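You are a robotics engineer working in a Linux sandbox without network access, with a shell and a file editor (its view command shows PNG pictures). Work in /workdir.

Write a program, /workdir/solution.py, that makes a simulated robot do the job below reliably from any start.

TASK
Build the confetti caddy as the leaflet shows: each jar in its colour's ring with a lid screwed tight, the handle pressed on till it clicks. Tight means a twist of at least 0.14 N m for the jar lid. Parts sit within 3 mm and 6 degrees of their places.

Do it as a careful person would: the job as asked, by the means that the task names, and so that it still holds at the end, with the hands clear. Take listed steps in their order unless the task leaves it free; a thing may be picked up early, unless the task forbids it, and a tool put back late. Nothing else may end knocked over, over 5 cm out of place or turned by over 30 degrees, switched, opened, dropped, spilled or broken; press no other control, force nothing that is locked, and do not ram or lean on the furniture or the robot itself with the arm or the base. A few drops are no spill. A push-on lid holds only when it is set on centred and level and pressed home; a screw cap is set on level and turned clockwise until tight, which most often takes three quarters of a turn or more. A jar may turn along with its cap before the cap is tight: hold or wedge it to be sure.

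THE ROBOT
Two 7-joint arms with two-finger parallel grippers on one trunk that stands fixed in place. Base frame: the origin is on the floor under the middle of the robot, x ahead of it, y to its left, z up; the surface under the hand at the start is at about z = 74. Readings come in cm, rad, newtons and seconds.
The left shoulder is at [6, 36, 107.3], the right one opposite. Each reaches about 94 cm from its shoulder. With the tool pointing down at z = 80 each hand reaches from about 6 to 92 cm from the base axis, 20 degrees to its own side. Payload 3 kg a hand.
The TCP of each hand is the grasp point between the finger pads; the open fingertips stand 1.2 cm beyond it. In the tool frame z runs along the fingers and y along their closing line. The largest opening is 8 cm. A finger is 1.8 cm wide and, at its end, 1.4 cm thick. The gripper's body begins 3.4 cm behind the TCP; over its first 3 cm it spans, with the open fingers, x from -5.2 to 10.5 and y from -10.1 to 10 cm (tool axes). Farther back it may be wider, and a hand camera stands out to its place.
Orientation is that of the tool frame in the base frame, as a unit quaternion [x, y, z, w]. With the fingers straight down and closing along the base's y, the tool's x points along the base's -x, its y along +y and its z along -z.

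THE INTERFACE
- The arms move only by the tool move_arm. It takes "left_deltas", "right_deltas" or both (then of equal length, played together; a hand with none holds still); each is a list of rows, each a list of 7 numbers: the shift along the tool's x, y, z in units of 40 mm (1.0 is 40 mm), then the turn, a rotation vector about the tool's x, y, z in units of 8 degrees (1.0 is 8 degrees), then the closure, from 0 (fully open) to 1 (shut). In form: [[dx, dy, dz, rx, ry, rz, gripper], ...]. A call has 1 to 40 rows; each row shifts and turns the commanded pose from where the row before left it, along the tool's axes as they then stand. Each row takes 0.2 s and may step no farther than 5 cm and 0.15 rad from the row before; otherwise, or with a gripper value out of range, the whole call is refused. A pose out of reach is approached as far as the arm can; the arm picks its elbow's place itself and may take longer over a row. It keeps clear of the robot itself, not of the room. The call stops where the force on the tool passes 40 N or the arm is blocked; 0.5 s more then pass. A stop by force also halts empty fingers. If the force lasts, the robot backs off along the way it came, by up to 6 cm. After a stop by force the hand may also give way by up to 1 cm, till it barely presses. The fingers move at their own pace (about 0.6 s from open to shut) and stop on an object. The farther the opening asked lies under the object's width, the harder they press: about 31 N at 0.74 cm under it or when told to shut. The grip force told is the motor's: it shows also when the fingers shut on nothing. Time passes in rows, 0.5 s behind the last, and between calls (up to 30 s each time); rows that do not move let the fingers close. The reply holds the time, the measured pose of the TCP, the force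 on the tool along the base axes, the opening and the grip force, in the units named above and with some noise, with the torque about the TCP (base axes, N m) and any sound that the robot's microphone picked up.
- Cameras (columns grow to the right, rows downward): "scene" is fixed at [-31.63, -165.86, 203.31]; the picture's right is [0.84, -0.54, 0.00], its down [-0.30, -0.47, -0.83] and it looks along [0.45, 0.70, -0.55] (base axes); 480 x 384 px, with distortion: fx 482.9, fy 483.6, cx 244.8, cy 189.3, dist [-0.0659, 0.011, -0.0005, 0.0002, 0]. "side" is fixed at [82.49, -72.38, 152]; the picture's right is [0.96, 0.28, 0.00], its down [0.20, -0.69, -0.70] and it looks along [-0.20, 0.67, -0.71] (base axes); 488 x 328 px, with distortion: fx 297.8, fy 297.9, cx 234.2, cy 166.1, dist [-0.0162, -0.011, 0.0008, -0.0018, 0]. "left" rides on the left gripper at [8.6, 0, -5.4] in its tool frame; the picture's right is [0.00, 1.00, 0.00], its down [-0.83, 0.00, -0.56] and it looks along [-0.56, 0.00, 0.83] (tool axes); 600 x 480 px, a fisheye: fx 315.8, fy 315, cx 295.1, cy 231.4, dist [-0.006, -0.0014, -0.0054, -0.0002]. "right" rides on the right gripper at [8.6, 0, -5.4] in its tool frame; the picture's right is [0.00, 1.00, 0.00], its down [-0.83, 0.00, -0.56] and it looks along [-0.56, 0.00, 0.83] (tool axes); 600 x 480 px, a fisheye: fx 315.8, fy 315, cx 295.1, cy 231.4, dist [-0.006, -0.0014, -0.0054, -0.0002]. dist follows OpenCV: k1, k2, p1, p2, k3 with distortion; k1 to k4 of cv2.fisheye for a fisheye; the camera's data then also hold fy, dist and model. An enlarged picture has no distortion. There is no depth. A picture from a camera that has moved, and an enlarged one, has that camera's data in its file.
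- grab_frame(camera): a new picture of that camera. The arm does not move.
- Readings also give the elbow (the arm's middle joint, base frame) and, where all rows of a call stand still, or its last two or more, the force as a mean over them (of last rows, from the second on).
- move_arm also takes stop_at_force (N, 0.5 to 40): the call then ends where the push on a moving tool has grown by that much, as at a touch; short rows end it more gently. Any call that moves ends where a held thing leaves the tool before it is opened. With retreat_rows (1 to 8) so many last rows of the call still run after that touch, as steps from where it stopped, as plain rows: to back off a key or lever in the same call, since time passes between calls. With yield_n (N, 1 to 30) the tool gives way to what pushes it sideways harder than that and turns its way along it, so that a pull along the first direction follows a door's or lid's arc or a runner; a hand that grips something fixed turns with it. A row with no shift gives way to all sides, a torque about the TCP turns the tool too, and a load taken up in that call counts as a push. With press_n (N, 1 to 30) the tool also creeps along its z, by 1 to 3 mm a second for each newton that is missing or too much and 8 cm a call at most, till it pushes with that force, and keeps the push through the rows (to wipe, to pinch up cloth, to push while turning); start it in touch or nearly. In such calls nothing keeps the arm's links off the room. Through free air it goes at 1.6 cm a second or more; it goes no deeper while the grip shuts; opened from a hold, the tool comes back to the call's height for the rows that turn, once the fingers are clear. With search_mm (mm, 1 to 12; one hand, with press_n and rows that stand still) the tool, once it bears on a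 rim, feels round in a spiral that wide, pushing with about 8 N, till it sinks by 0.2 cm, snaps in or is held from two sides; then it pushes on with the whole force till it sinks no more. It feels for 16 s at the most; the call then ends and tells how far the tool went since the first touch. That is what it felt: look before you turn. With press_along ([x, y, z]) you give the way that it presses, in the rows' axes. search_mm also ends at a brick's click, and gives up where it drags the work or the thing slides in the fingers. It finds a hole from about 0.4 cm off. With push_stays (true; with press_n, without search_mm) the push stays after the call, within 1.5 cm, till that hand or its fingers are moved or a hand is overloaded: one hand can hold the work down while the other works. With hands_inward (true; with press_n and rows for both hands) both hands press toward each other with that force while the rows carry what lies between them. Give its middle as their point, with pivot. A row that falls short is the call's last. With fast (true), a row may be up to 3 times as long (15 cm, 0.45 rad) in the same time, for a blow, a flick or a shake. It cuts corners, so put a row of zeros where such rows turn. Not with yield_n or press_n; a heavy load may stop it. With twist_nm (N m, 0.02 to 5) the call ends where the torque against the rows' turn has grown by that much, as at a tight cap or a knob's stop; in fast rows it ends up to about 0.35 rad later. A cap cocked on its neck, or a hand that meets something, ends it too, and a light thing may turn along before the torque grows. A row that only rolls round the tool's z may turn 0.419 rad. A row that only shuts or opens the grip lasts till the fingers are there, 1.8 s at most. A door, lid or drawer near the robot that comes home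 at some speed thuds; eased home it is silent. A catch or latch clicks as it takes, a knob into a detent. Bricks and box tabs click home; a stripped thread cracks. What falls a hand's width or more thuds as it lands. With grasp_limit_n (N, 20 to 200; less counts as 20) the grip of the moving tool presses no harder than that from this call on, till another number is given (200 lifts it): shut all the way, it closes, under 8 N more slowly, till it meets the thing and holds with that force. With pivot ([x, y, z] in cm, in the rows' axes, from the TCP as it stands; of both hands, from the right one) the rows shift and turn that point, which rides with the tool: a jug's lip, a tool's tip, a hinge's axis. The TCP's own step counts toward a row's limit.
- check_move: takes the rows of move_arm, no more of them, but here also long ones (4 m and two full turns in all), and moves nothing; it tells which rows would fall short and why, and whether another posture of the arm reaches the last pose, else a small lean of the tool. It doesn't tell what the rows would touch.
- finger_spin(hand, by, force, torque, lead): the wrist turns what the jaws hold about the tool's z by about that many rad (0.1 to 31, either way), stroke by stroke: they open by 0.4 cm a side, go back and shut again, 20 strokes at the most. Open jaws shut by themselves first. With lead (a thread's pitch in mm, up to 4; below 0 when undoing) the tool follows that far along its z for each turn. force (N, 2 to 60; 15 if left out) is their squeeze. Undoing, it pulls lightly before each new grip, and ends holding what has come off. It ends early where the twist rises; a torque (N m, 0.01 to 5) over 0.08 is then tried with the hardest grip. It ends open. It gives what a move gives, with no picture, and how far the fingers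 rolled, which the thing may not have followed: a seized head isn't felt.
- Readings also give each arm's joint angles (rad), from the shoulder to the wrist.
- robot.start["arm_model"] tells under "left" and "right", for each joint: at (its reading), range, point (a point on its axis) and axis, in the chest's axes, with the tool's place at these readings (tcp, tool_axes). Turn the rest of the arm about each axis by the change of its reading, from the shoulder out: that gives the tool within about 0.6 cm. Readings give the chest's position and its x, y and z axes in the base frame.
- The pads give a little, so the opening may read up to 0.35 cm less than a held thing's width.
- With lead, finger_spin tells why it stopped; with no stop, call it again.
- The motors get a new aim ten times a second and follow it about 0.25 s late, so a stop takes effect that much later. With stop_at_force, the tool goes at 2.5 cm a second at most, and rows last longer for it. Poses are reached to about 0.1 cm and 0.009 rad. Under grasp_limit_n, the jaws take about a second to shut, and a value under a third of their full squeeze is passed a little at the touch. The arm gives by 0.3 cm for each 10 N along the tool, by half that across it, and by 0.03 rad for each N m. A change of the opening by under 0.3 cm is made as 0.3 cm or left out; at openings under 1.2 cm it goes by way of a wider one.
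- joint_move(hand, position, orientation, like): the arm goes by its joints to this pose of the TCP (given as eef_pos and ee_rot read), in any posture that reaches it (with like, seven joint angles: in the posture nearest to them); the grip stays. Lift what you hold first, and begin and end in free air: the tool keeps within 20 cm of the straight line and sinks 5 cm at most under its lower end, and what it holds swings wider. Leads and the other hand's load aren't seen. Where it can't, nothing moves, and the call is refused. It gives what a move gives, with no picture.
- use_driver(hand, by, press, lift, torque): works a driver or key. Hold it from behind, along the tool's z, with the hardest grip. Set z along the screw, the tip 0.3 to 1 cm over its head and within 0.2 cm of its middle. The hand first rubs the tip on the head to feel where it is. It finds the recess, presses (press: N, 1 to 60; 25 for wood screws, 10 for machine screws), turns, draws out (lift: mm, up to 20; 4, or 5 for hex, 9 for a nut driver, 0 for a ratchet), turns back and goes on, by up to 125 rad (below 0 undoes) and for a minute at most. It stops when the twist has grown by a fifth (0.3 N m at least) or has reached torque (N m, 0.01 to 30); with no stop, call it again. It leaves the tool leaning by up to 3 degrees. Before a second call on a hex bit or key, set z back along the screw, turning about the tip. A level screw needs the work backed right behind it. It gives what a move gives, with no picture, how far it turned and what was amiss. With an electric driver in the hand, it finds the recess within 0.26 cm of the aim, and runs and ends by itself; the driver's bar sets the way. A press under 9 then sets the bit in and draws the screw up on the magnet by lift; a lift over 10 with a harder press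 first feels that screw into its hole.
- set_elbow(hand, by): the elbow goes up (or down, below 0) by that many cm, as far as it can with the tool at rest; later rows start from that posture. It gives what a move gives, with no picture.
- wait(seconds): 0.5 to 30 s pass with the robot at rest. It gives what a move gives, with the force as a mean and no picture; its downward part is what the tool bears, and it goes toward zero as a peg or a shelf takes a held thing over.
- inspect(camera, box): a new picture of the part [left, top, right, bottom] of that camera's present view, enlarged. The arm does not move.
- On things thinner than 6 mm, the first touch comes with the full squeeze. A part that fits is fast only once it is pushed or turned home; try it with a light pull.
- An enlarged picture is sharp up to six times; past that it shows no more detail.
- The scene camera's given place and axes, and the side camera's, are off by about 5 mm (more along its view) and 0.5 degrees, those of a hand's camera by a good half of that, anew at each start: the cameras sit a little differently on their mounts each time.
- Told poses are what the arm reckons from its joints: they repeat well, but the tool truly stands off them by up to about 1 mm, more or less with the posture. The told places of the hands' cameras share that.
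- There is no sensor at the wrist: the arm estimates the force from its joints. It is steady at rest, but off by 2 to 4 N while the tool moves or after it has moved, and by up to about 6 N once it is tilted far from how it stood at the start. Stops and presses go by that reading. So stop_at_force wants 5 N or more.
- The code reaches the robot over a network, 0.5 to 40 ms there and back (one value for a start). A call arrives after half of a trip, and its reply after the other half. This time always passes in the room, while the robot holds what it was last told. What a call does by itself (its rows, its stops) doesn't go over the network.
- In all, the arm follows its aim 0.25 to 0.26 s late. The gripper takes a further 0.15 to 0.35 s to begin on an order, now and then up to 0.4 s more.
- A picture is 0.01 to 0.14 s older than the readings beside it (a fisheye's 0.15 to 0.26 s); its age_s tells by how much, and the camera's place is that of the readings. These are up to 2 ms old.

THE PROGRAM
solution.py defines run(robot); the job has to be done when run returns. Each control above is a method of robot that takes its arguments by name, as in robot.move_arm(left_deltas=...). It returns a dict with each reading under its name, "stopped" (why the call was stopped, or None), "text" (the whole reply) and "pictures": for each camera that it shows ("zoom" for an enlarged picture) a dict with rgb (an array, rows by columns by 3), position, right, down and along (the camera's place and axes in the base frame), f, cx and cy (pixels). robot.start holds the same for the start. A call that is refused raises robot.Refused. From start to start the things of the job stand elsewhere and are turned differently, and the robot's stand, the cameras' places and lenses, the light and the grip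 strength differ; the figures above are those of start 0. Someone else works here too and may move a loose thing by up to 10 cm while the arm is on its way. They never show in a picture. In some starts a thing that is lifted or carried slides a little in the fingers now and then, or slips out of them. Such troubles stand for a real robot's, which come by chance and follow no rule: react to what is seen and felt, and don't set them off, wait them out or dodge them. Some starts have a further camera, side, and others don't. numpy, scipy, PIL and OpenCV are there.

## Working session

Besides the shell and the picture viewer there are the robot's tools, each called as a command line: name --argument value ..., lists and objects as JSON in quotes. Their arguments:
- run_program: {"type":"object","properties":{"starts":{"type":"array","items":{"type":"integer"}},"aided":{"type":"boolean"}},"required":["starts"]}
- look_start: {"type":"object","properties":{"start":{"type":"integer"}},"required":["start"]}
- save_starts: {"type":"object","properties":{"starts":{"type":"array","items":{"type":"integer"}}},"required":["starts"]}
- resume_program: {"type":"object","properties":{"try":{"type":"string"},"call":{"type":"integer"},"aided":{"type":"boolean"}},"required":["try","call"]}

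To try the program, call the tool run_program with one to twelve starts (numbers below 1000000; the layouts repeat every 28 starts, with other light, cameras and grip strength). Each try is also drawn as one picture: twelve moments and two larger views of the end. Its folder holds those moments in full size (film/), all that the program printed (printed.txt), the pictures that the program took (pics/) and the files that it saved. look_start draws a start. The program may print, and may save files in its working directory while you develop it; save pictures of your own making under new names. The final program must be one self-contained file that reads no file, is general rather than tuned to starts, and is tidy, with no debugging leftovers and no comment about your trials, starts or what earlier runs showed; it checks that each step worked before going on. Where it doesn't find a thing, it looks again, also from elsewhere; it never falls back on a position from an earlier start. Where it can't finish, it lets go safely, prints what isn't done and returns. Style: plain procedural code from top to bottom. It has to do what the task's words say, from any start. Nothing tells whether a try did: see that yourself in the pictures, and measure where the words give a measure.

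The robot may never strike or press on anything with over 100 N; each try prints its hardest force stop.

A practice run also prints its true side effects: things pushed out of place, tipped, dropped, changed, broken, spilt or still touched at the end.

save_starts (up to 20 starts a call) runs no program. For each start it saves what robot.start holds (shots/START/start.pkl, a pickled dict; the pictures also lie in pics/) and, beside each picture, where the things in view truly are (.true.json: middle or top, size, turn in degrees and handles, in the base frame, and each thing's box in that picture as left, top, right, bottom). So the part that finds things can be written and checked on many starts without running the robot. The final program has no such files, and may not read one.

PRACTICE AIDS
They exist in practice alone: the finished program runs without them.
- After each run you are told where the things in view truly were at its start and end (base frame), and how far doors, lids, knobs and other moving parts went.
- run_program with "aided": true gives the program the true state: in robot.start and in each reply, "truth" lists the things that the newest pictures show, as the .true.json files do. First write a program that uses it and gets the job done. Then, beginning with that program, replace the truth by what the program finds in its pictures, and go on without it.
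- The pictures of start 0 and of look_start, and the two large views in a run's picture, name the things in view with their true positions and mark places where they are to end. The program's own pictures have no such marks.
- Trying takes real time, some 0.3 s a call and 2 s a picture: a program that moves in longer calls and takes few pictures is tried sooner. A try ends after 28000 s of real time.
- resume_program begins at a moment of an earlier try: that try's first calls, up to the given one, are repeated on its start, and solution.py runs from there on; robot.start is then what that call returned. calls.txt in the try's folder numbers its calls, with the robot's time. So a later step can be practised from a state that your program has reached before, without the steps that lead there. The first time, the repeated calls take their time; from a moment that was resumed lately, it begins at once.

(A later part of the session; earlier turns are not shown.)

```bash
cd /workdir && cat src/40_plan.py src/50_survey.py
```

```text
# ---------------------------------------------------------------- keeping clear of things

def block(pose, half_x, half_y, radius, top):
    """An obstacle: a rounded rectangle that reaches from the floor up to top."""
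    return [*pose[0][:2], np.arctan2(pose[1][1, 0], pose[1][0, 0]), half_x, half_y, radius, top]


def wall(distance, top):
    """Keeps the hands out of the space behind the mat, where the leaflet and the bins stand."""
    return block(compose(scene['mat'], (np.array([SLABS['mat'][0] + distance + 30, 0, 0]), LEVEL)), 30, 90, 0, top)


def obstacles(*skipped):
    blocks = [block(scene['mat'], 200, 200, 0, TABLE), block(scene['base'], 0, 0, .7, POST_TOP)]
    blocks += [wall(distance, top) for distance, top in ((5.4, 77), (6.7, 82), (8.5, 87), (10.3, 92), (12, 130))]
    blocks += [block(pose, half_x, half_y, .2, pose[0][2]) for pose, half_x, half_y in slabs(*skipped)]
    for part in others(*skipped):
        p, R = part['pose']
        for radius, low, high in BULK[part['kind']]:
            ends = p + np.outer([low, high], R[:, 2])
            run = (ends[1] - ends[0])[:2]
            flat = (ends.mean(0), turn(UP * np.arctan2(run[1], run[0])))
            top = ends[:, 2].max() + radius * np.hypot(*R[:2, 2])
            rounding = radius * abs(R[2, 2])
            blocks.append(block(flat, np.hypot(*run) / 2, radius - rounding, rounding + .3, top + .05))
    return np.array(blocks, np.float32)


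def distances(points, blocks):
    """How far each point is from the nearest obstacle."""
    x, y, yaw, half_x, half_y, radius, top = np.asarray(blocks, np.float32).T
    dx, dy, dz = (points[..., i, None].astype(np.float32) - c for i, c in enumerate((x, y, top)))
    signed = lambda a, b: np.hypot(np.maximum(a, 0), np.maximum(b, 0)) + np.minimum(np.maximum(a, b), 0)
    flat = signed(np.abs(dx * np.cos(yaw) + dy * np.sin(yaw)) - half_x, np.abs(dy * np.cos(yaw) - dx * np.sin(yaw)) - half_y)
    return signed(flat - radius, dz).min(-1)


def hand_points(width):
    """Points on the gripper in the tool frame, and the room that each of them needs."""
    boxes = hand_boxes(width)
    fingers = np.vstack([box_points(low, high, .8) for low, high in boxes[:6]])
    body = np.vstack([*(box_points(low, high, 1.5) for low, high in boxes[6:]),
                      *(circle_edges(0, 0, z, 4.4)[:, :3] for z in (-10.5, -12.5, -14.5, -17))])
    return np.vstack([fingers, body]), np.repeat([.15, .5], [len(fingers), len(body)])


def room(hand, tool, points, needs, blocks):
    """How much more room than they need the gripper, its load and the arm have at a tool pose."""
    _, _, wrist, forearm = posture(hand, *tool)
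    arm = np.array([tool[0] - 20.7 * tool[1][:, 2], wrist, wrist - 10 * forearm, wrist - 20 * forearm])
    return min((distances(tool[0] + points @ tool[1].T, blocks) - needs).min(), distances(arm, blocks).min() - 7)


def travel(robot, hand, goal):
    """Goes up, across above everything in the way, and down to a tool pose."""
    raise_elbow(robot, hand)
    points, needs = hand_points(max(readings[hand + '_gripper_width'], 8 * (1 - closures[hand])))
    load = loads.get(hand)
    if load:
        carried = load['grasp'][0] + surface(load['kind']) @ load['grasp'][1].T
        points, needs = np.vstack([points, carried]), np.append(needs, np.full(len(carried), .5))
    blocks, start = np.vstack([obstacles(*loads.values()), wall(2, 83)]), tool_pose(hand)
    for level, back in itertools.product(np.arange(max(start[0][2], goal[0][2]), 125, 2), (0, 8)):
        tops = [(np.array([p[0] - b, p[1], level]), R) for (p, R), b in ((start, 0), (start, back), (goal, back), (goal, 0))]
        if all(room(hand, pose, points, needs, blocks) > 1.2 for pose in line(hand, tops[1], tops[2], 2)):
            route = [*tops, goal]
            return move(robot, **{hand: [b for a, b in zip([start, *route], route) if b is goal or not np.allclose(a[0], b[0])
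                                         or not np.allclose(a[1], b[1])]})
    raise Trouble(f'no free way for the {hand} hand')


def park(robot, hand):
    if np.linalg.norm(tool_pose(hand)[0] - PARKED[hand][0]) > 3:
        travel(robot, hand, PARKED[hand])


# ---------------------------------------------------------------- choosing grasps

def grasps(kind):
    """The ways to hold a part: (its pose in the tool frame, the width gripped, how much less good the hold is)."""
    points, found = surface(kind), []
    for height, width, steepest, penalty in GRIPS[kind]:
        boxes = hand_boxes(width + .1) + np.repeat([0, .3], [6, 5])[:, None, None] * [[-1], [1]]
        for pitch in np.radians(np.arange(-steepest, steepest + 1, 7.5)):
            R = turn([0, pitch, 0]) @ DOWN
            # The fingertips must not reach past the underside of a lying part.
            shy = max(0, .9 * (abs(R[0, 2]) + abs(R[2, 2])) - width / 2 + .27) * (abs(pitch) > .7)
            p = UP * .25 - height * R[:, 2] + shy * np.sign(R[2, 0]) * R[:, 0]
            placed = (p + points @ R.T)[:, None]
            if not ((placed > boxes[:, 0]) & (placed < boxes[:, 1])).all(2).any():
                found.append(((p, R), width, penalty + shy))
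    return found


def tool_choices(pose, grasp):
    """The tool poses all round a part's axis that hold it in a given way."""
    p, R = pose
    if abs(R[2, 2]) < .995:
        R = tipped(tilt_of(pose), np.arctan2(R[1, 2], R[0, 2])) @ turn(UP * np.arctan2(R[1, 2], R[0, 2]))
    R = R @ turn(AROUND[:, None] * UP) @ grasp[1].T
    return p - R @ grasp[0], R


def grasp_costs(part, pose, ways, more_blocks=()):
    """How awkward it is to hold a part at a pose: by hand, way of holding, and turn round the part's axis."""
    blocks = np.vstack([obstacles(part), *more_blocks])
    blocks = blocks[[distances(pose[0], [b]) < 25 for b in blocks]]
    costs = np.full((2, len(ways), len(AROUND)), np.inf)
    for g, (grasp, width, penalty) in enumerate(ways):
        places, Rs = tool_choices(pose, grasp)
        points, needs = hand_points(width + OPENING)
        tilts = np.arccos(np.clip(-Rs[:, 2, 2], -1, 1))
        postures = [posture(hand, places, Rs) for hand in HANDS]
        usable = [easy & (stretch < 71.6) & (tilts < 1.2) & (places[:, 1] * SIDE[hand] > -27)
                  for hand, (stretch, easy, _, _) in zip(HANDS, postures)]
        for a in np.flatnonzero(np.any(usable, 0)):
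            placed = places[a] + points @ Rs[a].T
            if placed[:, 2].min() < TABLE:
                continue
            spare, behind = distances(placed, blocks) - needs, distances(placed, [wall(2, 83)])
            if spare.min() < 0:
                continue
            cost = penalty + 3 * tilts[a] ** 2 + 3 * Rs[a, 2, 1] ** 2 + .2 * (1 + Rs[a, 0, 0])
            cost += max(0, 1 - behind.min()) + 6 * max(0, .5 - behind[np.abs(points[:, 1]) > 5.2].min())
            cost += max(0, 1 - spare[placed[:, 2] > pose[0][2] - .3].min()) ** 2 * 2 + 4 * max(0, .15 - spare.min())
            for h, (stretch, _, wrist, _) in enumerate(postures):
                if usable[h][a] and distances(wrist[a], blocks) > 7:
                    costs[h, g, a] = cost + max(0, stretch[a] - 67) ** 3 / 20
    return costs


def rests_for(part, lying):
    """Free places where a part can be put down to be taken up again in another way, or by the other hand."""
    kind, blocks = part['kind'], obstacles(part)
    spots = scene['base'][0] + np.array([(x, y, 0) for x in (-15.5, -11) for y in range(-24, 25, 4)]) @ scene['base'][1].T
    free = np.minimum(distances(spots * [1, 1, 0] + UP * 75.2, blocks[blocks[:, 6] > 75]), 8) - np.abs(spots[:, 1]) / 20
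    chosen = []
    for spot in spots[np.argsort(-free)]:
        if len(chosen) < 3 and all(np.linalg.norm(spot - other) > 7 for other in chosen):
            chosen.append(spot)
    if lying:
        attitudes = [tipped(np.radians(LYING[kind]), bearing) for bearing in np.arange(8) * np.pi / 4] if kind in LYING else []
    else:
        attitudes = [LEVEL] * (kind in ('jar', 'closed jar', 'lid', 'handle'))
    poses = [(resting(kind, spot, R), R) for spot in chosen[:2 if lying else 3] for R in attitudes]
    rests = [dict(pose=pose, depth=0, mark=None) for pose in poses
             if distances(pose[0] + surface(kind) @ pose[1].T, blocks[blocks[:, 6] > 75]).min() > 1]
    holes = [seat_for(name) for name in SEATS if kind == SEATS[name][0] == 'pillar' and not lying and not part_in(name)]
    return rests + holes


def plan(part, goals):
    """The next move that brings a part toward one of its goals, by way of two rests at most. None if there is no way."""
    ways = grasps(part['kind'])
    over_turns = lambda costs: costs if part['kind'] == 'plate' else costs.min(2, keepdims=True)
    starts = [part['pose']] + [(part['pose'][0], part['pose'][1] @ DOWN)] * (part['kind'] == 'pillar')
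    firsts = [grasp_costs(part, pose, ways) for pose in starts]
    stops, tables, best = [], [], (np.inf,)
    for stage in range(3 if goals and np.isfinite(firsts).any() else 0):
        more = rests_for(part, lying=stage == 2) if stage else goals
        stops, tables = stops + more, tables + [grasp_costs(part, stop['pose'], ways) for stop in more]
        links = np.array([[(over_turns(a) + over_turns(b)).min() + REGRASP for b in tables] for a in tables])
        direct = links[:, :len(goals)].min(1)
        onward = np.minimum(direct, (links + direct).min(1))
        onward[:len(goals)] = 0
        for start, first in zip(starts, firsts):
            for stop, table, rest in zip(stops, tables, onward):
                total = over_turns(first) + over_turns(table) + rest
                if total.min() < best[0]:
                    best = total.min(), np.unravel_index(total.argmin(), total.shape), start, first, stop, table
        if best[0] < REGRASP * (1 + 2 * stage):
            break
    if np.isinf(best[0]):
        return None
    cost, (h, g, a), start, first, stop, table = best
    grasp, width, _ = ways[g]
    turns = [a, a] if part['kind'] == 'plate' else [first[h, g].argmin(), table[h, g].argmin()]
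    take, give = (tool_choices(pose, grasp)[1][i] for pose, i in zip((start, stop['pose']), turns))
    return dict(cost=cost, hand=HANDS[h], grasp=(grasp[0], take.T @ start[1]), width=width, start=start, stop=stop,
                take=take, give=give, arc=tool_choices(stop['pose'], grasp)[1][free_arc(table[h, g])])


def free_arc(costs):
    """The longest clockwise run of turns round a part's axis that are all nearly as good as the best one."""
    free, count = costs < costs.min() + 3, len(costs)
    runs = [list(itertools.takewhile(lambda i: free[i], np.arange(first, first - count, -1) % count)) for first in range(count)]
    return max(runs, key=len)


# ---------------------------------------------------------------- looking round

def sweep(robot, middle, rows, sides, height):
    """Takes pictures with both hands at each distance ahead (rows) and to the side."""
    views = []
    for i, side in enumerate(sides):
        for x in rows[::(-1) ** i]:
            for hand in HANDS:
                raise_elbow(robot, hand)
            move(robot, **{hand: [(np.array([x, middle + SIDE[hand] * side, height]), DOWN)] for hand in HANDS})
            views += [wide_view(robot, hand) for hand in HANDS]
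    return views


def find_base(views, mat):
    yaws = np.arctan2(mat[1][1, 0], mat[1][0, 0]) + np.radians(np.arange(-30, 31, 3))
    base, _ = find_slab('base', views, mat[0], 17, 44, yaws)
    base = lock_on('base', base, best_views(views, base[0], 4), 2, .25, turn(np.arange(-.3, .31, .02)[:, None] * UP))
    return fit('base', base, best_views(views, base[0], 4), [.4, .4, .05, 0, 0, .02])


def find_work(robot, shift):
    """Finds the mat and the base, and measures the cameras' mounts by looking at the base from several sides."""
    views = sweep(robot, shift, [44, 56], [17], 105)
    mat, _ = find_slab('mat', views, np.array([65, 0]), 45, 75, np.radians(np.arange(-12, 13, 2)))
    base = find_base(views, mat)
    if match('base', base, views) < .3:
        raise Trouble('the base is not in sight')
    scene.update(mat=mat, base=base)
    for hand in HANDS:
        park(robot, OTHER[hand])
        for yaw, tilt, back, height in (-90, 10, 2, 99), (-20, 25, 16, 95), (50, 0, 4, 99):
            yaw, tilt, bearing = np.radians([yaw * SIDE[hand], tilt, -25 * SIDE[hand]])
            p, R = base[0] * [1, 1, 0] + height * UP - back * heading(yaw), pointing(yaw, tilt, bearing)
            while posture(hand, p, R)[0] > 70:
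                p = p + unit(SHOULDERS[hand] - p) * [1, 1, 0]
            move(robot, **{hand: [(p, R)]})
            views += [close_view(robot, hand, base[0], 14), wide_view(robot, hand)]
    base, count = calibrate(views, calibrate(views, base)[0])
    if count < 3:
        raise Trouble("the base's holes do not show")
    scene['base'] = base
    scene['wood'] = {hand: tints_at([view for view in views if view['hand'] == hand],
                                    base[0] + flat_grid(0, 5, 11, 1).reshape(-1, 3) @ base[1].T) for hand in HANDS}


def track_caddy(views, reach):
    """Measures anew where the base lies, or the plate on it; the seated parts go with it. Tells whether it shows."""
    plate = part_in('well plate')
    kind, pose = ('plate', plate['pose']) if plate else ('base', scene['base'])
    views = [unobstructed(view, kind, pose[0]) for view in views]
    found = lock_on(kind, pose, views, reach, .15, turn(np.arange(-4, 5)[:, None] * reach / 70 * UP))
    found = fit(kind, found, views, [.2, .2, .15, 0, 0, .015], .25)
    quality = match(kind, found, views)
    note('caddy', kind=kind, before=pose, pose=found, quality=quality, seen=share_seen(kind, found, views[0]))  #dbg
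    if quality > .3:
        scene['base'] = raised(found, scene['base'][0][2] - pose[0][2])
        for part in parts:
            part['pose'] = seat_for(part['seat'])['pose'] if part['seat'] else part['pose']
    return quality > .3


def find_fixtures(views):
    """Measures anew where the caddy, the mat and the pillars' rack lie."""
    near = best_views(views, scene['base'][0], 4)
    if not track_caddy(near, 2) and not track_caddy(near, 10):
        raise Trouble('the caddy is not where it was')
    mat = lock_on('mat', scene['mat'], views, 2, .25, turn(np.arange(-.06, .061, .01)[:, None] * UP))
    scene['mat'] = mat = fit('mat', mat, views, [1, 1, 0, 0, 0, .01])
    yaws = np.arctan2(mat[1][1, 0], mat[1][0, 0]) + np.radians(np.arange(-6, 7, 3))
    scene['rack'], _ = find_slab('rack', views, mat[0], 14, 41, yaws)


def survey(robot):
    """Looks over the whole work surface and finds all loose parts anew; from further places, too, if some are missing."""
    for hand in HANDS:
        park(robot, hand)
        set_grip(robot, hand, 8)
    x, y, _ = scene['base'][0]
    parts[:], views = [part for part in parts if part['seat']], []
    for ahead, sides in (0, [40, 17]), (-4, [28, 46]), (2, [34, 14]):
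        views += sweep(robot, y, [max(x - 28 + ahead, 38), x - 16 + ahead, x - 4 + ahead], sides, 97)
        find_fixtures(views)
        if not any(part['kind'] == 'plate' for part in parts):
            find_plate(views)
        for kind, colours in dict.fromkeys(stock):
            find_parts(kind, colours, stock.count((kind, colours)), views)
        if len(parts) > len(stock):
            break
    name_jars(views)
    tools = [part['pose'][0] for part in parts if part['kind'] in TOOL_HOLES and not part['seat'] and tilt_of(part['pose']) < .2]
    if len(tools) == 2 and np.linalg.norm(tools[0] - tools[1]) < 7:
        yaw = np.arctan2(*(tools[0] - tools[1])[1::-1]) + np.pi / 2
        scene['stand'] = np.append(np.mean(tools, 0)[:2], SLABS['stand'][2]), turn(UP * yaw)
    note('survey', scene=scene, parts=parts, mounts=mounts, views=len(views))  #dbg
```

```bash
cd /workdir && cat src/60_handle.py src/70_job.py src/90_debug.py
```

```text
# ---------------------------------------------------------------- picking and placing

def aim(part, pose, near):
    """The tool pose, in an orientation near the given one, at which a gripped part has a given pose."""
    p, R = part['grasp']
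    tool = pose[1] @ R.T if part['kind'] == 'plate' else turn(swing(near @ R[:, 2], pose[1][:, 2])) @ near
    return pose[0] - tool @ p, tool


def drawn_back(tool, distance):
    """A tool pose moved away from what lies between the fingers, as nearly upward as these allow."""
    p, R = tool
    return p + distance * unit(UP - R[2, 1] * R[:, 1]), R


def refit(part, views):
    """Measures a resting part's pose anew; tells how well it matches the pictures."""
    kind, (p, R) = part['kind'], part['pose']
    views = [unobstructed(view, kind, p, part) for view in views]
    if kind == 'plate':
        pose = fit(kind, lock_on(kind, (p, R), views, .6), views, [.2, .2, .05, .005, .005, .02], .3)
    else:
        pose = fit(kind, lock_on(kind, (p, R), views, .5, .1), views, [.15, .15, .06, .06, .06, .06], .25)
        if tilt_of(pose) < .08 and tilt_of((p, R)) < .2:
            pose = fit(kind, (np.append(pose[0][:2], p[2]), turn(swing(R[:, 2], UP)) @ R), views, [.2, .2, .04, 0, 0, 0], .2)
    part['pose'] = pose
    quality = match(kind, pose, views)
    note('refit', kind=kind, before=(p, R), pose=pose, quality=quality, seen=share_seen(kind, pose, views[-1]))  #dbg
    return quality


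def check_neighbours(part, view):
    """Makes sure that the loose parts round a part, as far as they show, still are where they were."""
    for other in others(part):
        kind, pose = other['kind'], other['pose']
        if not other['seat'] and np.linalg.norm(pose[0] - part['pose'][0]) < 16:
            clear = unobstructed(view, kind, pose[0], other)
            if share_seen(kind, pose, clear) > .6:
                quality = match(kind, lock_on(kind, pose, [clear], .4, .1), [clear])
                note('neighbour', kind=kind, pose=pose, quality=quality)  #dbg
                if quality < .12:
                    raise Trouble(f'a {kind} beside the {part["name"]} has moved')


def locate_held(part, tool, views, doubt):
    """Measures where a part that may have slid in the fingers is; a new pose must match better by doubt."""
    kind, pose = part['kind'], compose(tool, part['grasp'])
    if kind == 'plate':
        choices = [fit(kind, pose, views, size * np.array([.1, .1, .15, .03, .03, .05]), size * .3, pose[1]) for size in (1, 2, 4)]
    else:
        choices = [fit(kind, pose, views, [.06, .05, .06, .01, .02, .01], .2, tool[1])]
        for pitches in [0], np.arange(-8, 9) * .06:
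            slid = lock_on(kind, pose, views, 2, .07, turn(np.outer(pitches, tool[1][:, 1])), tool[1][:, [0, 2, 1]])
            choices.append(fit(kind, slid, views, [.2, .05, .2, .01, .05, .01], .2, tool[1]))
    qualities = [match(kind, choice, views) for choice in (pose, *choices)]
    best = np.argmax(np.subtract(qualities, [0, doubt, doubt + .1, doubt + .17]))
    part['pose'] = (pose, *choices)[best]
    note('hold', kind=kind, before=pose, pose=part['pose'], quality=qualities[best], seen=share_seen(kind, pose, views[0]), tool=tool, all=qualities)  #dbg
    if qualities[best] < .2:
        raise Trouble(f'the {part["name"]} does not sit in the fingers as it should')
    part['grasp'] = compose(invert(tool), part['pose'])


def holds(hand, part):
    return abs(readings[hand + '_gripper_width'] - part['width'] + .1) < .45


def check_hold(robot, hand, doubt=.08):
    """Makes sure that the hand still carries its part and measures how that sits; gives the picture taken."""
    part, tool = loads[hand], tool_pose(hand)
    if not holds(hand, part):
        raise Trouble(f'the {part["name"]} has slipped in the fingers')
    view = close_view(robot, hand, compose(tool, part['grasp'])[0] - UP * 2, 14 if part['kind'] == 'plate' else 7)
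    locate_held(part, tool, [view], doubt)
    return view


def grip(robot, hand, part):
    """Shuts the fingers on a part, which centres it between them."""
    set_grip(robot, hand, 0)
    if not holds(hand, part):
        set_grip(robot, hand, part['width'] + OPENING)
        raise Trouble(f'the fingers missed the {part["name"]}')
    p, R = compose(invert(tool_pose(hand)), part['pose'])
    part['grasp'] = p * [1, 0, 1], turn(swing(R[:, 2], unit(R[:, 2] * [1, 0, 1]))) @ R
    loads[hand] = part


def reach_for(robot, part, way):
    """Brings the open fingers round a part, looking at it on the way down, and shuts them."""
    hand = way['hand']
    part.update(pose=way['start'], grasp=way['grasp'], width=way['width'])
    goal = lambda: aim(part, part['pose'], way['take'])
    park(robot, OTHER[hand])
    set_grip(robot, hand, way['width'] + OPENING)
    top = (part['pose'][0] + surface(part['kind']) @ part['pose'][1].T)[:, 2].max()
    gap = max(top - goal()[0][2], 0) + 1.8
    travel(robot, hand, drawn_back(goal(), gap + 4))
    wide = wide_view(robot, hand)
    check_neighbours(part, wide)
    views = [wide]
    for lower in (True, False):
        views.append(close_view(robot, hand, part['pose'][0], 14 if part['kind'] == 'plate' else 6))
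        if refit(part, views[-2:]) < .25 or match(part['kind'], part['pose'], views[-1:]) < .15:
            raise Trouble(f'the {part["name"]} is not where it was')
        move(robot, **{hand: [drawn_back(goal(), gap)]})
    if feel(robot, hand, goal(), 7):
        raise Trouble(f'the fingers met something beside the {part["name"]}')
    grip(robot, hand, part)
    part['origin'] = seat_for(part['seat']) if part['seat'] else dict(pose=part['pose'], depth=2.5, mark=None)


def lift(robot, hand):
    """Draws the gripped part straight up out of its place."""
    part = loads[hand]
    part['seat'] = None
    end = raised(tool_pose(hand), 6)
    if feel(robot, hand, end, 20, .5):
        raise Trouble(f'the {part["name"]} did not come along')
    check_hold(robot, hand, -.03)


def look_at_caddy(robot, hand):
    if not track_caddy([wide_view(robot, hand)], .8):
        raise Trouble('the caddy is not where it was')


def find_seat(robot, hand, name, view):
    """The pose of a seat as seen from where the hand is: by the whole caddy first, then by its hole, ring or jar."""
    if name != 'well plate':
        look_at_caddy(robot, hand)
    seat = seat_for(name)
    (p, R), mark = seat['pose'], seat['mark']
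    if mark in MARK_HEIGHTS:
        pose = np.append(p[:2], scene['base'][0][2] + MARK_HEIGHTS[mark]), R
        view = unobstructed(view, mark, pose[0], part_in(name.replace('lid', 'jar')))
        found = fit(mark, lock_on(mark, pose, [view], .25, .06), [view], [.1, .1, .02, 0, 0, 0], .15)
        note('mark', kind=mark, before=pose, pose=found, quality=match(mark, found, [view]), seen=share_seen(mark, found, view))  #dbg
        if match(mark, found, [view]) > .3:
            p = np.append(found[0][:2], p[2])
    return p, R


def sink(robot, hand, height, stop):
    """Lowers the tool until what it holds bears; where that is above the given height, feels for the way in."""
    left = lambda: tool_pose(hand)[0][2] - height
    push = lambda force: feel(robot, hand, raised(tool_pose(hand), -left() - .6), force, .2)
    push(7)
    note('touch', name=stop.get('name'), left=left())  #dbg
    for twist in (.01, -.02, .03, -.04) * (stop['mark'] not in (None, 'jar')):
        if left() < .4:
            break
        press(robot, hand, 10)
        p, R = tool_pose(hand)
        if left() > max(stop['depth'] - .45, .4):
            press(robot, hand, 12, search_mm=3)
        elif left() > .4:
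            play(robot, {hand: [(p + .3 * UP, R), (p + .3 * UP, turn(UP * twist) @ R)]})
        push(7)
        note('search', name=stop.get('name'), left=left())  #dbg
    return left()


def set_down(robot, hand, stop, near):
    """Brings the carried part to a seat or a rest and lowers it until it bears there."""
    part, pose = loads[hand], stop['pose']
    travel(robot, hand, raised(aim(part, pose, near), stop['depth'] + 2.5))
    view = check_hold(robot, hand)
    if stop['mark']:
        pose = find_seat(robot, hand, stop['name'], view)
    goal = aim(part, pose, near)
    move(robot, **{hand: [raised(goal, stop['depth'] + 2), raised(goal, stop['depth'] + .6)]})
    left = sink(robot, hand, goal[0][2], stop)
    part['pose'] = compose(tool_pose(hand), part['grasp'])
    if stop['mark'] and abs(left) > 1.5:
        raise Trouble(f'the {part["name"]} did not go home')


def let_go(robot, hand, seat):
    """Opens the fingers, draws them off and checks that the part has stayed."""
    part = loads.pop(hand)
    set_grip(robot, hand, part['width'] + OPENING)
    part['seat'] = seat
    move(robot, **{hand: [drawn_back(tool_pose(hand), 6)]})
    if refit(part, [close_view(robot, hand, part['pose'][0], 14 if part['kind'] == 'plate' else 6)]) < .2:
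        part['seat'] = None
        raise Trouble(f'the {part["name"]} did not stay where it was put')
    if seat:
        note('seated', name=seat, pose=part['pose'], seat=seat_for(seat)['pose'])  #dbg
        part['pose'] = seat_for(seat)['pose']


def bring(robot, part, goals, way):
    """Brings a part to one of its goals, by way of rests where that needs another grip. The hand still holds it there."""
    for _ in range(5):
        if way is None:
            break
        note('way', name=part['name'], way=way)  #dbg
        if way['stop'].get('name') == 'well plate':
            # The plate will hide the base, so the base is measured beforehand from the same posture.
            park(robot, OTHER[way['hand']])
            travel(robot, way['hand'], (way['stop']['pose'][0] + UP * (way['stop']['depth'] + 4.3), way['give']))
            look_at_caddy(robot, way['hand'])
        reach_for(robot, part, way)
        lift(robot, way['hand'])
        set_down(robot, way['hand'], way['stop'], way['arc'][0] if way['stop']['mark'] == 'jar' else way['give'])
        if any(way['stop'] is goal for goal in goals):
            return way
        let_go(robot, way['hand'], None)
        way = plan(part, goals)
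    raise Trouble(f'no way to bring the {part["name"]} to its place')


def put_away(robot, hand):
    """Puts a carried part back where it came from, or else on a free place that suits the grip."""
    part = loads[hand]
    move(robot, **{hand: [raised(tool_pose(hand), 5)]})
    for stop in part['origin'], *rests_for(part, False), *rests_for(part, True):
        costs = grasp_costs(part, stop['pose'], [(part['grasp'], part['width'], 0)])[HANDS.index(hand), 0]
        if np.isfinite(costs.min()):
            set_down(robot, hand, stop, tool_choices(stop['pose'], part['grasp'])[1][costs.argmin()])
            return let_go(robot, hand, stop.get('name'))


def withdraw(robot, hand):
    """Opens the fingers, takes them up and away, and brings the arm into its usual posture."""
    set_grip(robot, hand, min(readings[hand + '_gripper_width'] + OPENING, 8))
    p, R = tool = tool_pose(hand)
    clear = (p - 8 * R[:, 2], R) if R[2, 2] > -.3 else drawn_back(tool, 5)
    play(robot, {hand: line(hand, tool, clear) + line(hand, clear, raised(clear, max(100 - clear[0][2], 0)))})
    angles = readings[hand + '_joint angles']
    if abs(angles[0]) > 1.8 or abs(angles[2]) > 1.8:
        place = PARKED[hand][0] + 8 * UP
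        usual = [.3 * SIDE[hand], .1, 0, 2, 0, 1, .3 * SIDE[hand]]
        readings.update(robot.joint_move(hand=hand, position=place.tolist(), orientation=[0, 1, 0, 0], like=usual))


def free_hands(robot):
    """Leaves both hands empty and clear of the work, whatever they were doing."""
    for hand in sorted(HANDS, key=lambda hand: hand in loads):
        if hand in loads and readings[hand + '_gripper_width'] > .5:
            with contextlib.suppress(Trouble):
                park(robot, OTHER[hand])
                put_away(robot, hand)
        if loads.pop(hand, None) and readings[hand + '_gripper_width'] > .5:
            feel(robot, hand, raised(tool_pose(hand), TABLE + 1 - tool_pose(hand)[0][2]), 7)
        withdraw(robot, hand)


# ---------------------------------------------------------------- lids

def screw_in_place(robot, hand, jar, arc, angle):
    """Turns a lid clockwise on its jar, stroke by stroke, under a light push."""
    while angle > 0:
        start, stroke = tool_pose(hand), min(angle, max(len(arc) - 1, 1) * AROUND[1])
        axis = compose(start, jar['grasp'])[0]
        turning = lambda pose, by: [(axis + turn(UP * a) @ (pose[0] - axis), turn(UP * a) @ pose[1])
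                                    for a in np.linspace(0, by, int(abs(by) / .14) + 2)]
        if press(robot, hand, 6, turning(start, -stroke)) or not holds(hand, jar):
            raise Trouble(f'the lid of the {jar["name"]} does not turn')
        angle -= stroke
        note('stroke', stroke=stroke, drop=start[0][2] - tool_pose(hand)[0][2])  #dbg
        if angle > 0:
            set_grip(robot, hand, jar['width'] + OPENING)
            play(robot, {hand: turning(raised(turning(start, -stroke)[-1], -.055 * stroke), min(stroke, angle))})
            set_grip(robot, hand, 0)


def hand_over(robot, jar, giver, taker, width):
    """Shuts one hand on a jar that the other holds, and opens the other."""
    held = dict(jar)
    jar['width'] = width
    try:
        grip(robot, taker, jar)
    except Trouble:
        jar.update(held)
        raise
    del loads[giver]
    set_grip(robot, giver, held['width'] + 2.2)


def tighten(robot, hand, jar):
    """Holds a lifted jar by its body with the other hand and turns its lid until the twist is high enough."""
    helper, (x, y, _) = OTHER[hand], scene['base'][0]
    travel(robot, hand, aim(jar, (np.array([max(x - 14, 52), y / 2 + 4 * SIDE[hand], 95]), LEVEL), DOWN))
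    check_hold(robot, hand)
    R = pointing(-1.2 * SIDE[helper], 1.4, -1.2 * SIDE[helper])
    beside = lambda gap: (jar['pose'][0] - 2.2 * jar['pose'][1][:, 2] - (gap + .25) * R[:, 2], R)
    set_grip(robot, helper, 6)
    travel(robot, helper, beside(8))
    carry = dict(jar), tool_pose(hand)[1]
    locate_held(jar, tool_pose(hand), [close_view(robot, helper, jar['pose'][0], 7)], 0)
    move(robot, **{helper: [beside(3)]})
    if feel(robot, helper, beside(0), 8):
        raise Trouble(f'the {helper} hand met the {jar["name"]} too early')
    hand_over(robot, jar, hand, helper, 3.8)
    p, axes = jar['pose']
    move(robot, **{hand: [(p + 4.95 * axes[:, 2], turn(swing(UP, axes[:, 2])) @ DOWN)]})
    readings.update(robot.finger_spin(hand=hand, by=9, force=20, torque=.22, lead=3.5))
    note('spin', text=readings['text'][-130:], stopped=readings['stopped'])  #dbg
    jar['tight'] = 'rose to the torque' in readings['text']
    set_grip(robot, hand, 5.6)
    check_hold(robot, helper)
    move(robot, **{hand: [aim(carry[0], jar['pose'], carry[1])]})
    hand_over(robot, jar, helper, hand, 3.4)
    move(robot, **{helper: [beside(8)]})
    park(robot, helper)


def close_jar(robot, name, part, way):
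    """Starts a lid on a seated jar, takes the jar out to tighten the lid, and puts it back into its ring."""
    jar, ring = part_in(name.replace('lid', 'jar')), seat_for(name.replace('lid', 'jar'))
    if part is jar:
        reach_for(robot, jar, dict(way, take=way['arc'][0]))
    else:
        way = bring(robot, part, [way['goal']], way)
        parts[:] = others(part)
        stock.remove(('lid', part['colours']))
        stock[stock.index(('jar', jar['colours']))] = 'closed jar', jar['colours']
        jar.update(kind='closed jar', width=part['width'], grasp=compose(part['grasp'], (-UP * LID_ON_JAR, LEVEL)), origin=ring)
        loads[way['hand']] = jar
    hand = way['hand']
    screw_in_place(robot, hand, jar, way['arc'], 4.4)
    lift(robot, hand)
    tighten(robot, hand, jar)
    set_down(robot, hand, ring, way['give'])
    let_go(robot, hand, ring['name'])
    if not jar['tight']:
        raise Trouble(f'the {name} did not get tight')


# ---------------------------------------------------------------- the job

def clear_round_base(robot):
    """Moves aside the lids and the handle where the built caddy would keep the hands from them."""
    caddy = [block(scene['base'], 6.25, 12.5, .2, 80.2), block(scene['base'], 3.4, 6.2, 2.2, 86), block(scene['base'], 0, 10.6, 1, 87)]
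    for part in parts:
        if part['kind'] in ('lid', 'handle') and not part['seat'] and distances(part['pose'][0], caddy) < 12:
            ways = grasps(part['kind'])
            cost = lambda pose: grasp_costs(part, pose, ways, caddy).min()
            if cost(part['pose']) > 8:
                rests = [rest for lying in (False, True) for rest in rests_for(part, lying) if cost(rest['pose']) < 3]
                way = plan(part, rests)
                if way:
                    let_go(robot, bring(robot, part, rests, way)['hand'], None)


def press_handle(robot, hand):
    feel(robot, hand, raised(tool_pose(hand), -2.5), 30, .15)
    note('press', text=readings['text'])  #dbg


def steps_left():
    tight = [part['seat'].replace('jar', 'lid') for part in parts if part['seat'] and part.get('tight')]
    return [name for name in SEATS if not part_in(name) and name not in tight]


def parts_for(name):
    """The parts that could go to a seat: upright ones before others, near ones before far ones."""
    kind, jar = SEATS[name][0], part_in(name.replace('lid', 'jar'))
    if kind == 'lid' and jar['kind'] == 'closed jar':
        return [jar]
    loose = [part for part in parts if part['name'] in (name, kind) and part['name'] != 'jar' and not part['seat']]
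    return sorted(loose, key=lambda part: (tilt_of(part['pose']) > .1, np.linalg.norm(part['pose'][0] - seat_for(name)['pose'][0])))


def next_step():
    """The next step of the leaflet; among steps of one kind, an easy one goes before an awkward one."""
    left, options = steps_left(), []
    for name in [name for name in left if SEATS[name][0] == SEATS[left[0]][0]]:
        for part in parts_for(name)[:3]:
            seat = seat_for(part['seat'] or name)
            way = plan(part, [seat])
            if way:
                options.append((name, part, dict(way, goal=seat)))
                if way['cost'] < 2 * REGRASP:
                    return options[-1]
    if not options:
        raise Trouble(f'no part for the {left[0]} is in sight and in reach')
    return min(options, key=lambda option: option[2]['cost'])


def build(robot):
    while steps_left():
        name, part, way = next_step()
        if SEATS[name][0] == 'lid':
            close_jar(robot, name, part, way)
        else:
            hand = bring(robot, part, [way['goal']], way)['hand']
            if name == 'handle':
                press_handle(robot, hand)
            let_go(robot, hand, name)
        note('done', name=name)  #dbg


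def run(robot):
    readings.update(robot.start)
    idle = 0
    while idle < 4:
        left = len(steps_left())
        try:
            if 'wood' not in scene:
                find_work(robot, (0, 6, -6, 3)[idle])
            survey(robot)
            clear_round_base(robot)
            build(robot)
            break
        except (Trouble, robot.Refused) as trouble:
            print(trouble)
            note('trouble', text=str(trouble))  #dbg
            with contextlib.suppress(robot.Refused):
                free_hands(robot)
        idle = 0 if len(steps_left()) < left else idle + 1
    for hand in HANDS:
        with contextlib.suppress(Trouble, robot.Refused, KeyError):
            park(robot, hand)


import pickle, time, traceback, copy
LOG, NOTES, COUNT = [], [], dict(calls=0, pictures=0)


def note(tag, **data):
    NOTES.append(copy.deepcopy(dict(data, tag=tag, time=readings.get('time'), call=COUNT['calls'], picture=COUNT['pictures'], truth=COUNT.get('truth'))))
    if tag in ('done', 'trouble', 'survey'):
        pickle.dump(NOTES, open('notes.pkl', 'wb'))
    if tag in ('done', 'survey'):
        pickle.dump(dict(scene=scene, parts=parts, mounts=mounts, stock=stock, closures=closures), open('state%d.pkl' % COUNT['calls'], 'wb'))


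def log_move(paths, options):
    NOTES.append(dict(tag='move', call=COUNT['calls'], time=readings['time'], options=options, stopped=readings['stopped'], text=readings['text'],
                      ends={h: p[-1] for h, p in paths.items()}, tools={h: tool_pose(h) for h in paths}))


class Watched:
    def __init__(self, robot):
        self.robot, self.start, self.Refused = robot, robot.start, robot.Refused

    def __getattr__(self, name):
        def call(**arguments):
            COUNT['calls'] += 1
            reply = getattr(self.robot, name)(**arguments)
            if reply.get('pictures'):
                COUNT['pictures'] += 1
                COUNT['truth'] = [(t['name'], t.get('centre')) for t in reply.get('truth', [])]
            return reply
        return call


plain_run = run


def run(robot):
    began = time.time()
    try:
        plain_run(Watched(robot))
    except Exception:
        print(*[l for l in traceback.format_exc().splitlines() if "File" in l][-3:], traceback.format_exc().splitlines()[-1])
    pickle.dump(NOTES, open('notes.pkl', 'wb'))
    print('left:', steps_left()[:2], 'sim %.0f real %.0f calls %d' % (readings['time'], time.time() - began, COUNT['calls']))
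```

```bash
cd /workdir && cat tmp/dev.py tmp/notes.py tmp/txt.py tmp/show.py; ls runs | tail -12
```

```text
import sys,glob,json,numpy as np,cv2,time
from scipy.spatial.transform import Rotation
np.set_printoptions(precision=3,suppress=True,linewidth=200)
def loadp(path):
    c=json.load(open(path[:-4]+'.json')); c['dist']=np.array(c.get('dist',[])); c['rgb']=cv2.imread(path)[:,:,::-1].copy(); return c
def save(p,rgb): cv2.imwrite(p,np.ascontiguousarray(np.clip(rgb,0,255).astype(np.uint8)[:,:,::-1]))
def grid(ims,cols,size=None):
    if size: ims=[cv2.resize(i,size,interpolation=cv2.INTER_CUBIC) for i in ims]
    ims=list(ims)
    while len(ims)%cols: ims.append(ims[0]*0)
    return np.vstack([np.hstack(ims[i:i+cols]) for i in range(0,len(ims),cols)])
UP=np.array([0.,0,1]); HANDS=('left','right')
def turn(v): return Rotation.from_rotvec(v).as_matrix()
def unit(v): return v/(np.linalg.norm(v,axis=-1,keepdims=True)+1e-12)
def overlay(v,items,c=None,rad=None,size=500,flip=True):
    im=v['rgb']; k=size/max(im.shape[:2]); o=np.zeros(2)
    if c is not None:
        u=project(v,np.array(c,float)); r=rad/np.linalg.norm(c-v['eye'])*v['f'][0]; k=size/2/r; o=u-r
    im=cv2.warpAffine(im,np.array([[k,0,-k*o[0]],[0,k,-k*o[1]]],float),(size,size),flags=cv2.INTER_CUBIC)
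    for kind,ps in items:
        for u in (project(v,edges(kind,ps,v,.15)[0])-o)*k:
            if abs(u).max()<5000: cv2.circle(im,tuple(int(x*16) for x in u),13,(0,255,0) if kind!='jar' else (255,0,0),-1,cv2.LINE_AA,4)
    return im[::-1,::-1].copy() if flip else im
def load_src(*names):
    for f in sorted(glob.glob('src/*.py')):
        if not names or any(n in f for n in names): exec(compile(open(f).read(),f,'exec'),globals())
def survey017(d):
    L=json.load(open(d+'log.json')); scene.clear(); parts.clear(); mounts.update(left=np.zeros(6),right=np.zeros(6))
    W=[make_view(loadp(f),'left' if 'left' in f else 'right',8) for f in sorted(glob.glob(d+'pics/*_left.png')+glob.glob(d+'pics/*_right.png'))]
    Z=[make_view(loadp(f),HANDS[i//3],8) for i,f in enumerate(sorted(glob.glob(d+'pics/*zoom.png')))]
    return L['truth'],W,Z
import pickle,os
def survey(d,cache=True):
    L=json.load(open(d+'log.json')); scene.clear(); parts.clear(); mounts.update(left=np.zeros(6),right=np.zeros(6))
    W=[make_view(loadp(f),'left' if 'left' in f else 'right',8) for f in sorted(glob.glob(d+'pics/*_left.png')+glob.glob(d+'pics/*_right.png'))]
    zs=sorted(glob.glob(d+'pics/*zoom.png'))
    Z=[make_view(loadp(f),HANDS[i//3],8) for i,f in enumerate(zs[-6:])]
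    X=[make_view(loadp(f),'right',8) for f in zs[:-6]]
    if cache and os.path.exists(d+'cal.pkl'):
        m,base,mat=pickle.load(open(d+'cal.pkl','rb')); mounts.update(m)
    else:
        mat,s=find_slab('mat',W[4:6],np.array([65,0]),45,75,np.radians(np.arange(-12,13,2)))
        base,s2=find_slab('base',W[4:6],mat[0],17,44,np.radians(np.arange(-12,13,2)))
        base=lock_on('base',base,W[4:8],2,.25,turn(np.arange(-.3,.31,.02)[:,None]*UP))
        base,n=calibrate(W[2:]+Z,base); base,n=calibrate(W[2:]+Z,base)
        mat=lock_on('mat',(mat[0],base[1]),W[2:10],2,.25); mat=fit('mat',mat,W[2:10],[1,1,0,0,0,.01])
        pickle.dump((dict(mounts),base,mat),open(d+'cal.pkl','wb'))
    for v in W+Z+X: apply_mount(v)
    scene.update(base=base,mat=mat)
    return L['truth'],W,Z,X
SURVEYS=sorted(glob.glob('runs/01[78]_start*/'),key=lambda d:int(d.split('start')[1][:-1]))
def why(part,pose,n=4,pitch=None):
    blocks=obstacles(part,*part.get('on',[])); res=[]
    for grasp,width,pen in grasps(part['kind']):
        if pitch and abs(np.degrees(np.arctan2(-grasp[1][0,2],-grasp[1][2,2]))-pitch)>1: continue
        P,Rs=tool_choices(pose,grasp); pts,needs=hand_points(width+OPENING)
        for hand in HANDS:
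            st,easy,wr,_=posture(hand,P,Rs)
            for a in np.flatnonzero((-Rs[:,2,2]>np.cos(1.2))&(st<74)):
                pl=P[a]+pts@Rs[a].T; sp=distances(pl,blocks)-needs; i=sp.argmin(); be=distances(pl,[wall(2,83)])[abs(pts[:,1])>5.2].min()
                m=min(sp[i],71.6-st[a],0.5 if easy[a] else -1.5,distances(wr[a],blocks)-7)
                res.append((m,hand,grasp,Rs[a],st[a],easy[a],sp[i],pts[i],pl[i],be))
    for m,hand,g,R,st,e,sp,pt,pl,be in sorted(res,key=lambda r:-r[0])[:n]:
        j=np.argmin([distances(pl,[b]) for b in blocks])
        print('   %.2f %s h%.1f tilt %d yaw %d L%.1f easy%d spare %.2f pt %s behind %.1f'%(m,hand,-(g[0]-UP*.25)@g[1][:,2],np.degrees(np.arccos(min(1,-R[2,2]))),np.degrees(np.arctan2(-R[1,0],-R[0,0])),st,e,sp,pt.round(1),be),'arm %.1f'%(distances(posture(hand,pl-R@pt,R)[2],blocks)-7),'obst',(blocks[j,:2]-scene['base'][0][:2]).round(1),blocks[j,6])
def notes(d): return pickle.load(open('runs/%s/notes.pkl'%d,'rb'))
def pics(d): return [f for f in sorted(glob.glob('runs/%s/pics/*.png'%d)) if not os.path.basename(f).startswith('000_')]
def picture(d,i,hand=None,width=8):
    f=pics(d)[i-1]; return make_view(loadp(f),hand or ('left' if 'left' in f else 'right'),width)
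def replay_survey(d,k=0):
    n=[n for n in notes(d) if n['tag']=='survey'][k]; scene.clear(); scene.update(n['scene']); mounts.update(n['mounts']); parts[:]=n['parts']
    return n,[picture(d,i) for i in range(n['picture']-n.get('views',12)+1,n['picture']+1)]
LOG=[]
def note(*a,**k): pass
import sys,pickle,numpy as np
from scipy.spatial.transform import Rotation
np.set_printoptions(precision=2,suppress=True,linewidth=200)
d=sys.argv[1]; lo,hi=(int(sys.argv[2]),int(sys.argv[3])) if len(sys.argv)>3 else (0,10**9); tags=sys.argv[4].split(',') if len(sys.argv)>4 else None
N=pickle.load(open('runs/%s/notes.pkl'%d,'rb'))
ang=lambda a,b: np.degrees(np.arccos(np.clip(a[:,2]@b[:,2],-1,1)))
desc=lambda R:'%d/%d'%(np.degrees(np.arccos(min(1,-R[2,2]))),np.degrees(np.arctan2(-R[1,0],-R[0,0])))
def tru(n,p):
    T=[np.array(c) for _,c in n.get('truth') or [] if c is not None]
    if not T: return ''
    c=min(T,key=lambda c:np.linalg.norm(c-p)); return ' err%s'%(p-c) if np.linalg.norm(p-c)<1.5 else ''
for n in N:
    t=n['tag']
    if not lo<=n['call']<=hi or (tags and t not in tags) or (not tags and t=='move' and not n['stopped']): continue
    if t=='move': s='%s %s %s'%({h:(n['tools'][h][0]-n['ends'][h][0]).round(2).tolist() for h in n['ends']},{k:v for k,v in n['options'].items() if k!='press_along'},(n['stopped'] or '')[:90])
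    elif t=='survey': s=str(n['scene']['base'][0])+' '+' '.join(p['name'][:6]+('*' if p['seat'] else '') for p in n['parts'])
    elif t=='way': w=n['way']; s='%s %s cost %.1f %s>%s to %s arc %d h%.1f'%(n['name'],w['hand'],w['cost'],desc(w['take']),desc(w['give']),w['stop'].get('name'),len(w['arc']),-w['grasp'][0]@w['grasp'][1][:,2])
    elif t in('refit','hold','mark','helper','caddy'): s='%s d%s %.1f° q%.2f seen%.2f pic%d%s'%(n['kind'],n['pose'][0]-n['before'][0],ang(n['pose'][1],n['before'][1]),n['quality'],n.get('seen',1),n['picture'],tru(n,n['pose'][0]))+(' %s'%np.array(n['all']) if 'all' in n else '')
    elif t=='neighbour': s='%s q%.2f'%(n['kind'],n['quality'])
    elif t in('touch','search'): s='%s left %.2f'%(n['name'],n['left'])
    elif t=='seated': s='%s d%s %.1f°%s'%(n['name'],n['pose'][0]-n['seat'][0],ang(n['pose'][1],n['seat'][1]),tru(n,n['seat'][0]))
    else: s=' '.join('%s=%s'%(k,np.round(v,2) if isinstance(v,float) else str(v)[:300]) for k,v in n.items() if k not in('tag','time','call','picture','truth'))
    print(n['call'],'%ds'%n['time'],t,s)
import pickle,re,sys
N=pickle.load(open('/workdir/runs/%s/notes.pkl'%sys.argv[1],'rb'))
for n in N:
    if n['tag']=='move' and int(sys.argv[2])<=n['call']<=int(sys.argv[3]):
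        h=list(n['ends'])[0]; o='left' if h=='right' else 'right'
        print(n['call'],n['time'],(n['stopped'] or '')[15:75],[l.replace(h+'_','') for l in n['text'].split('\n') if not re.match('%s|chest|time|%s_(joint|elbow|ee_rot|grasp|wrist)|%s joints|stopped'%(o,h,h),l)])
# show.py run size picture[:note index] ... : pictures with the fitted model of the notes that used them
exec(open('tmp/dev.py').read()); load_src('00','10','20')
d=sys.argv[1]; size=int(sys.argv[2]); N=notes(d); mounts.update([n for n in N if n['tag']=='survey'][0]['mounts']); ims=[]
for i in map(int,sys.argv[3:]):
    f=pics(d)[i-1]; c=int(os.path.basename(f)[:-4].split('_')[0]); pic=loadp(f)
    tools={}
    for n in N:
        if n['tag']=='move' and n['call']<=c: tools.update(n['tools'])
    hand=min(tools,key=lambda h:np.linalg.norm(tools[h][0]-pic['position']))
    v=make_view(pic,hand,8)
    ims.append(overlay(v,[(n['kind'],n['pose']) for n in N if n.get('picture')==i and 'kind' in n and n['tag']!='neighbour'],size=size))
save('tmp/m.png',grid(ims,min(len(ims),max(1,1400//size))))
020_start7
021_start7
022_start0
022_start7
023_start0
024_start0
024_start7
025_start0
025_start7
026_start0
026_start13
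026_start7
```

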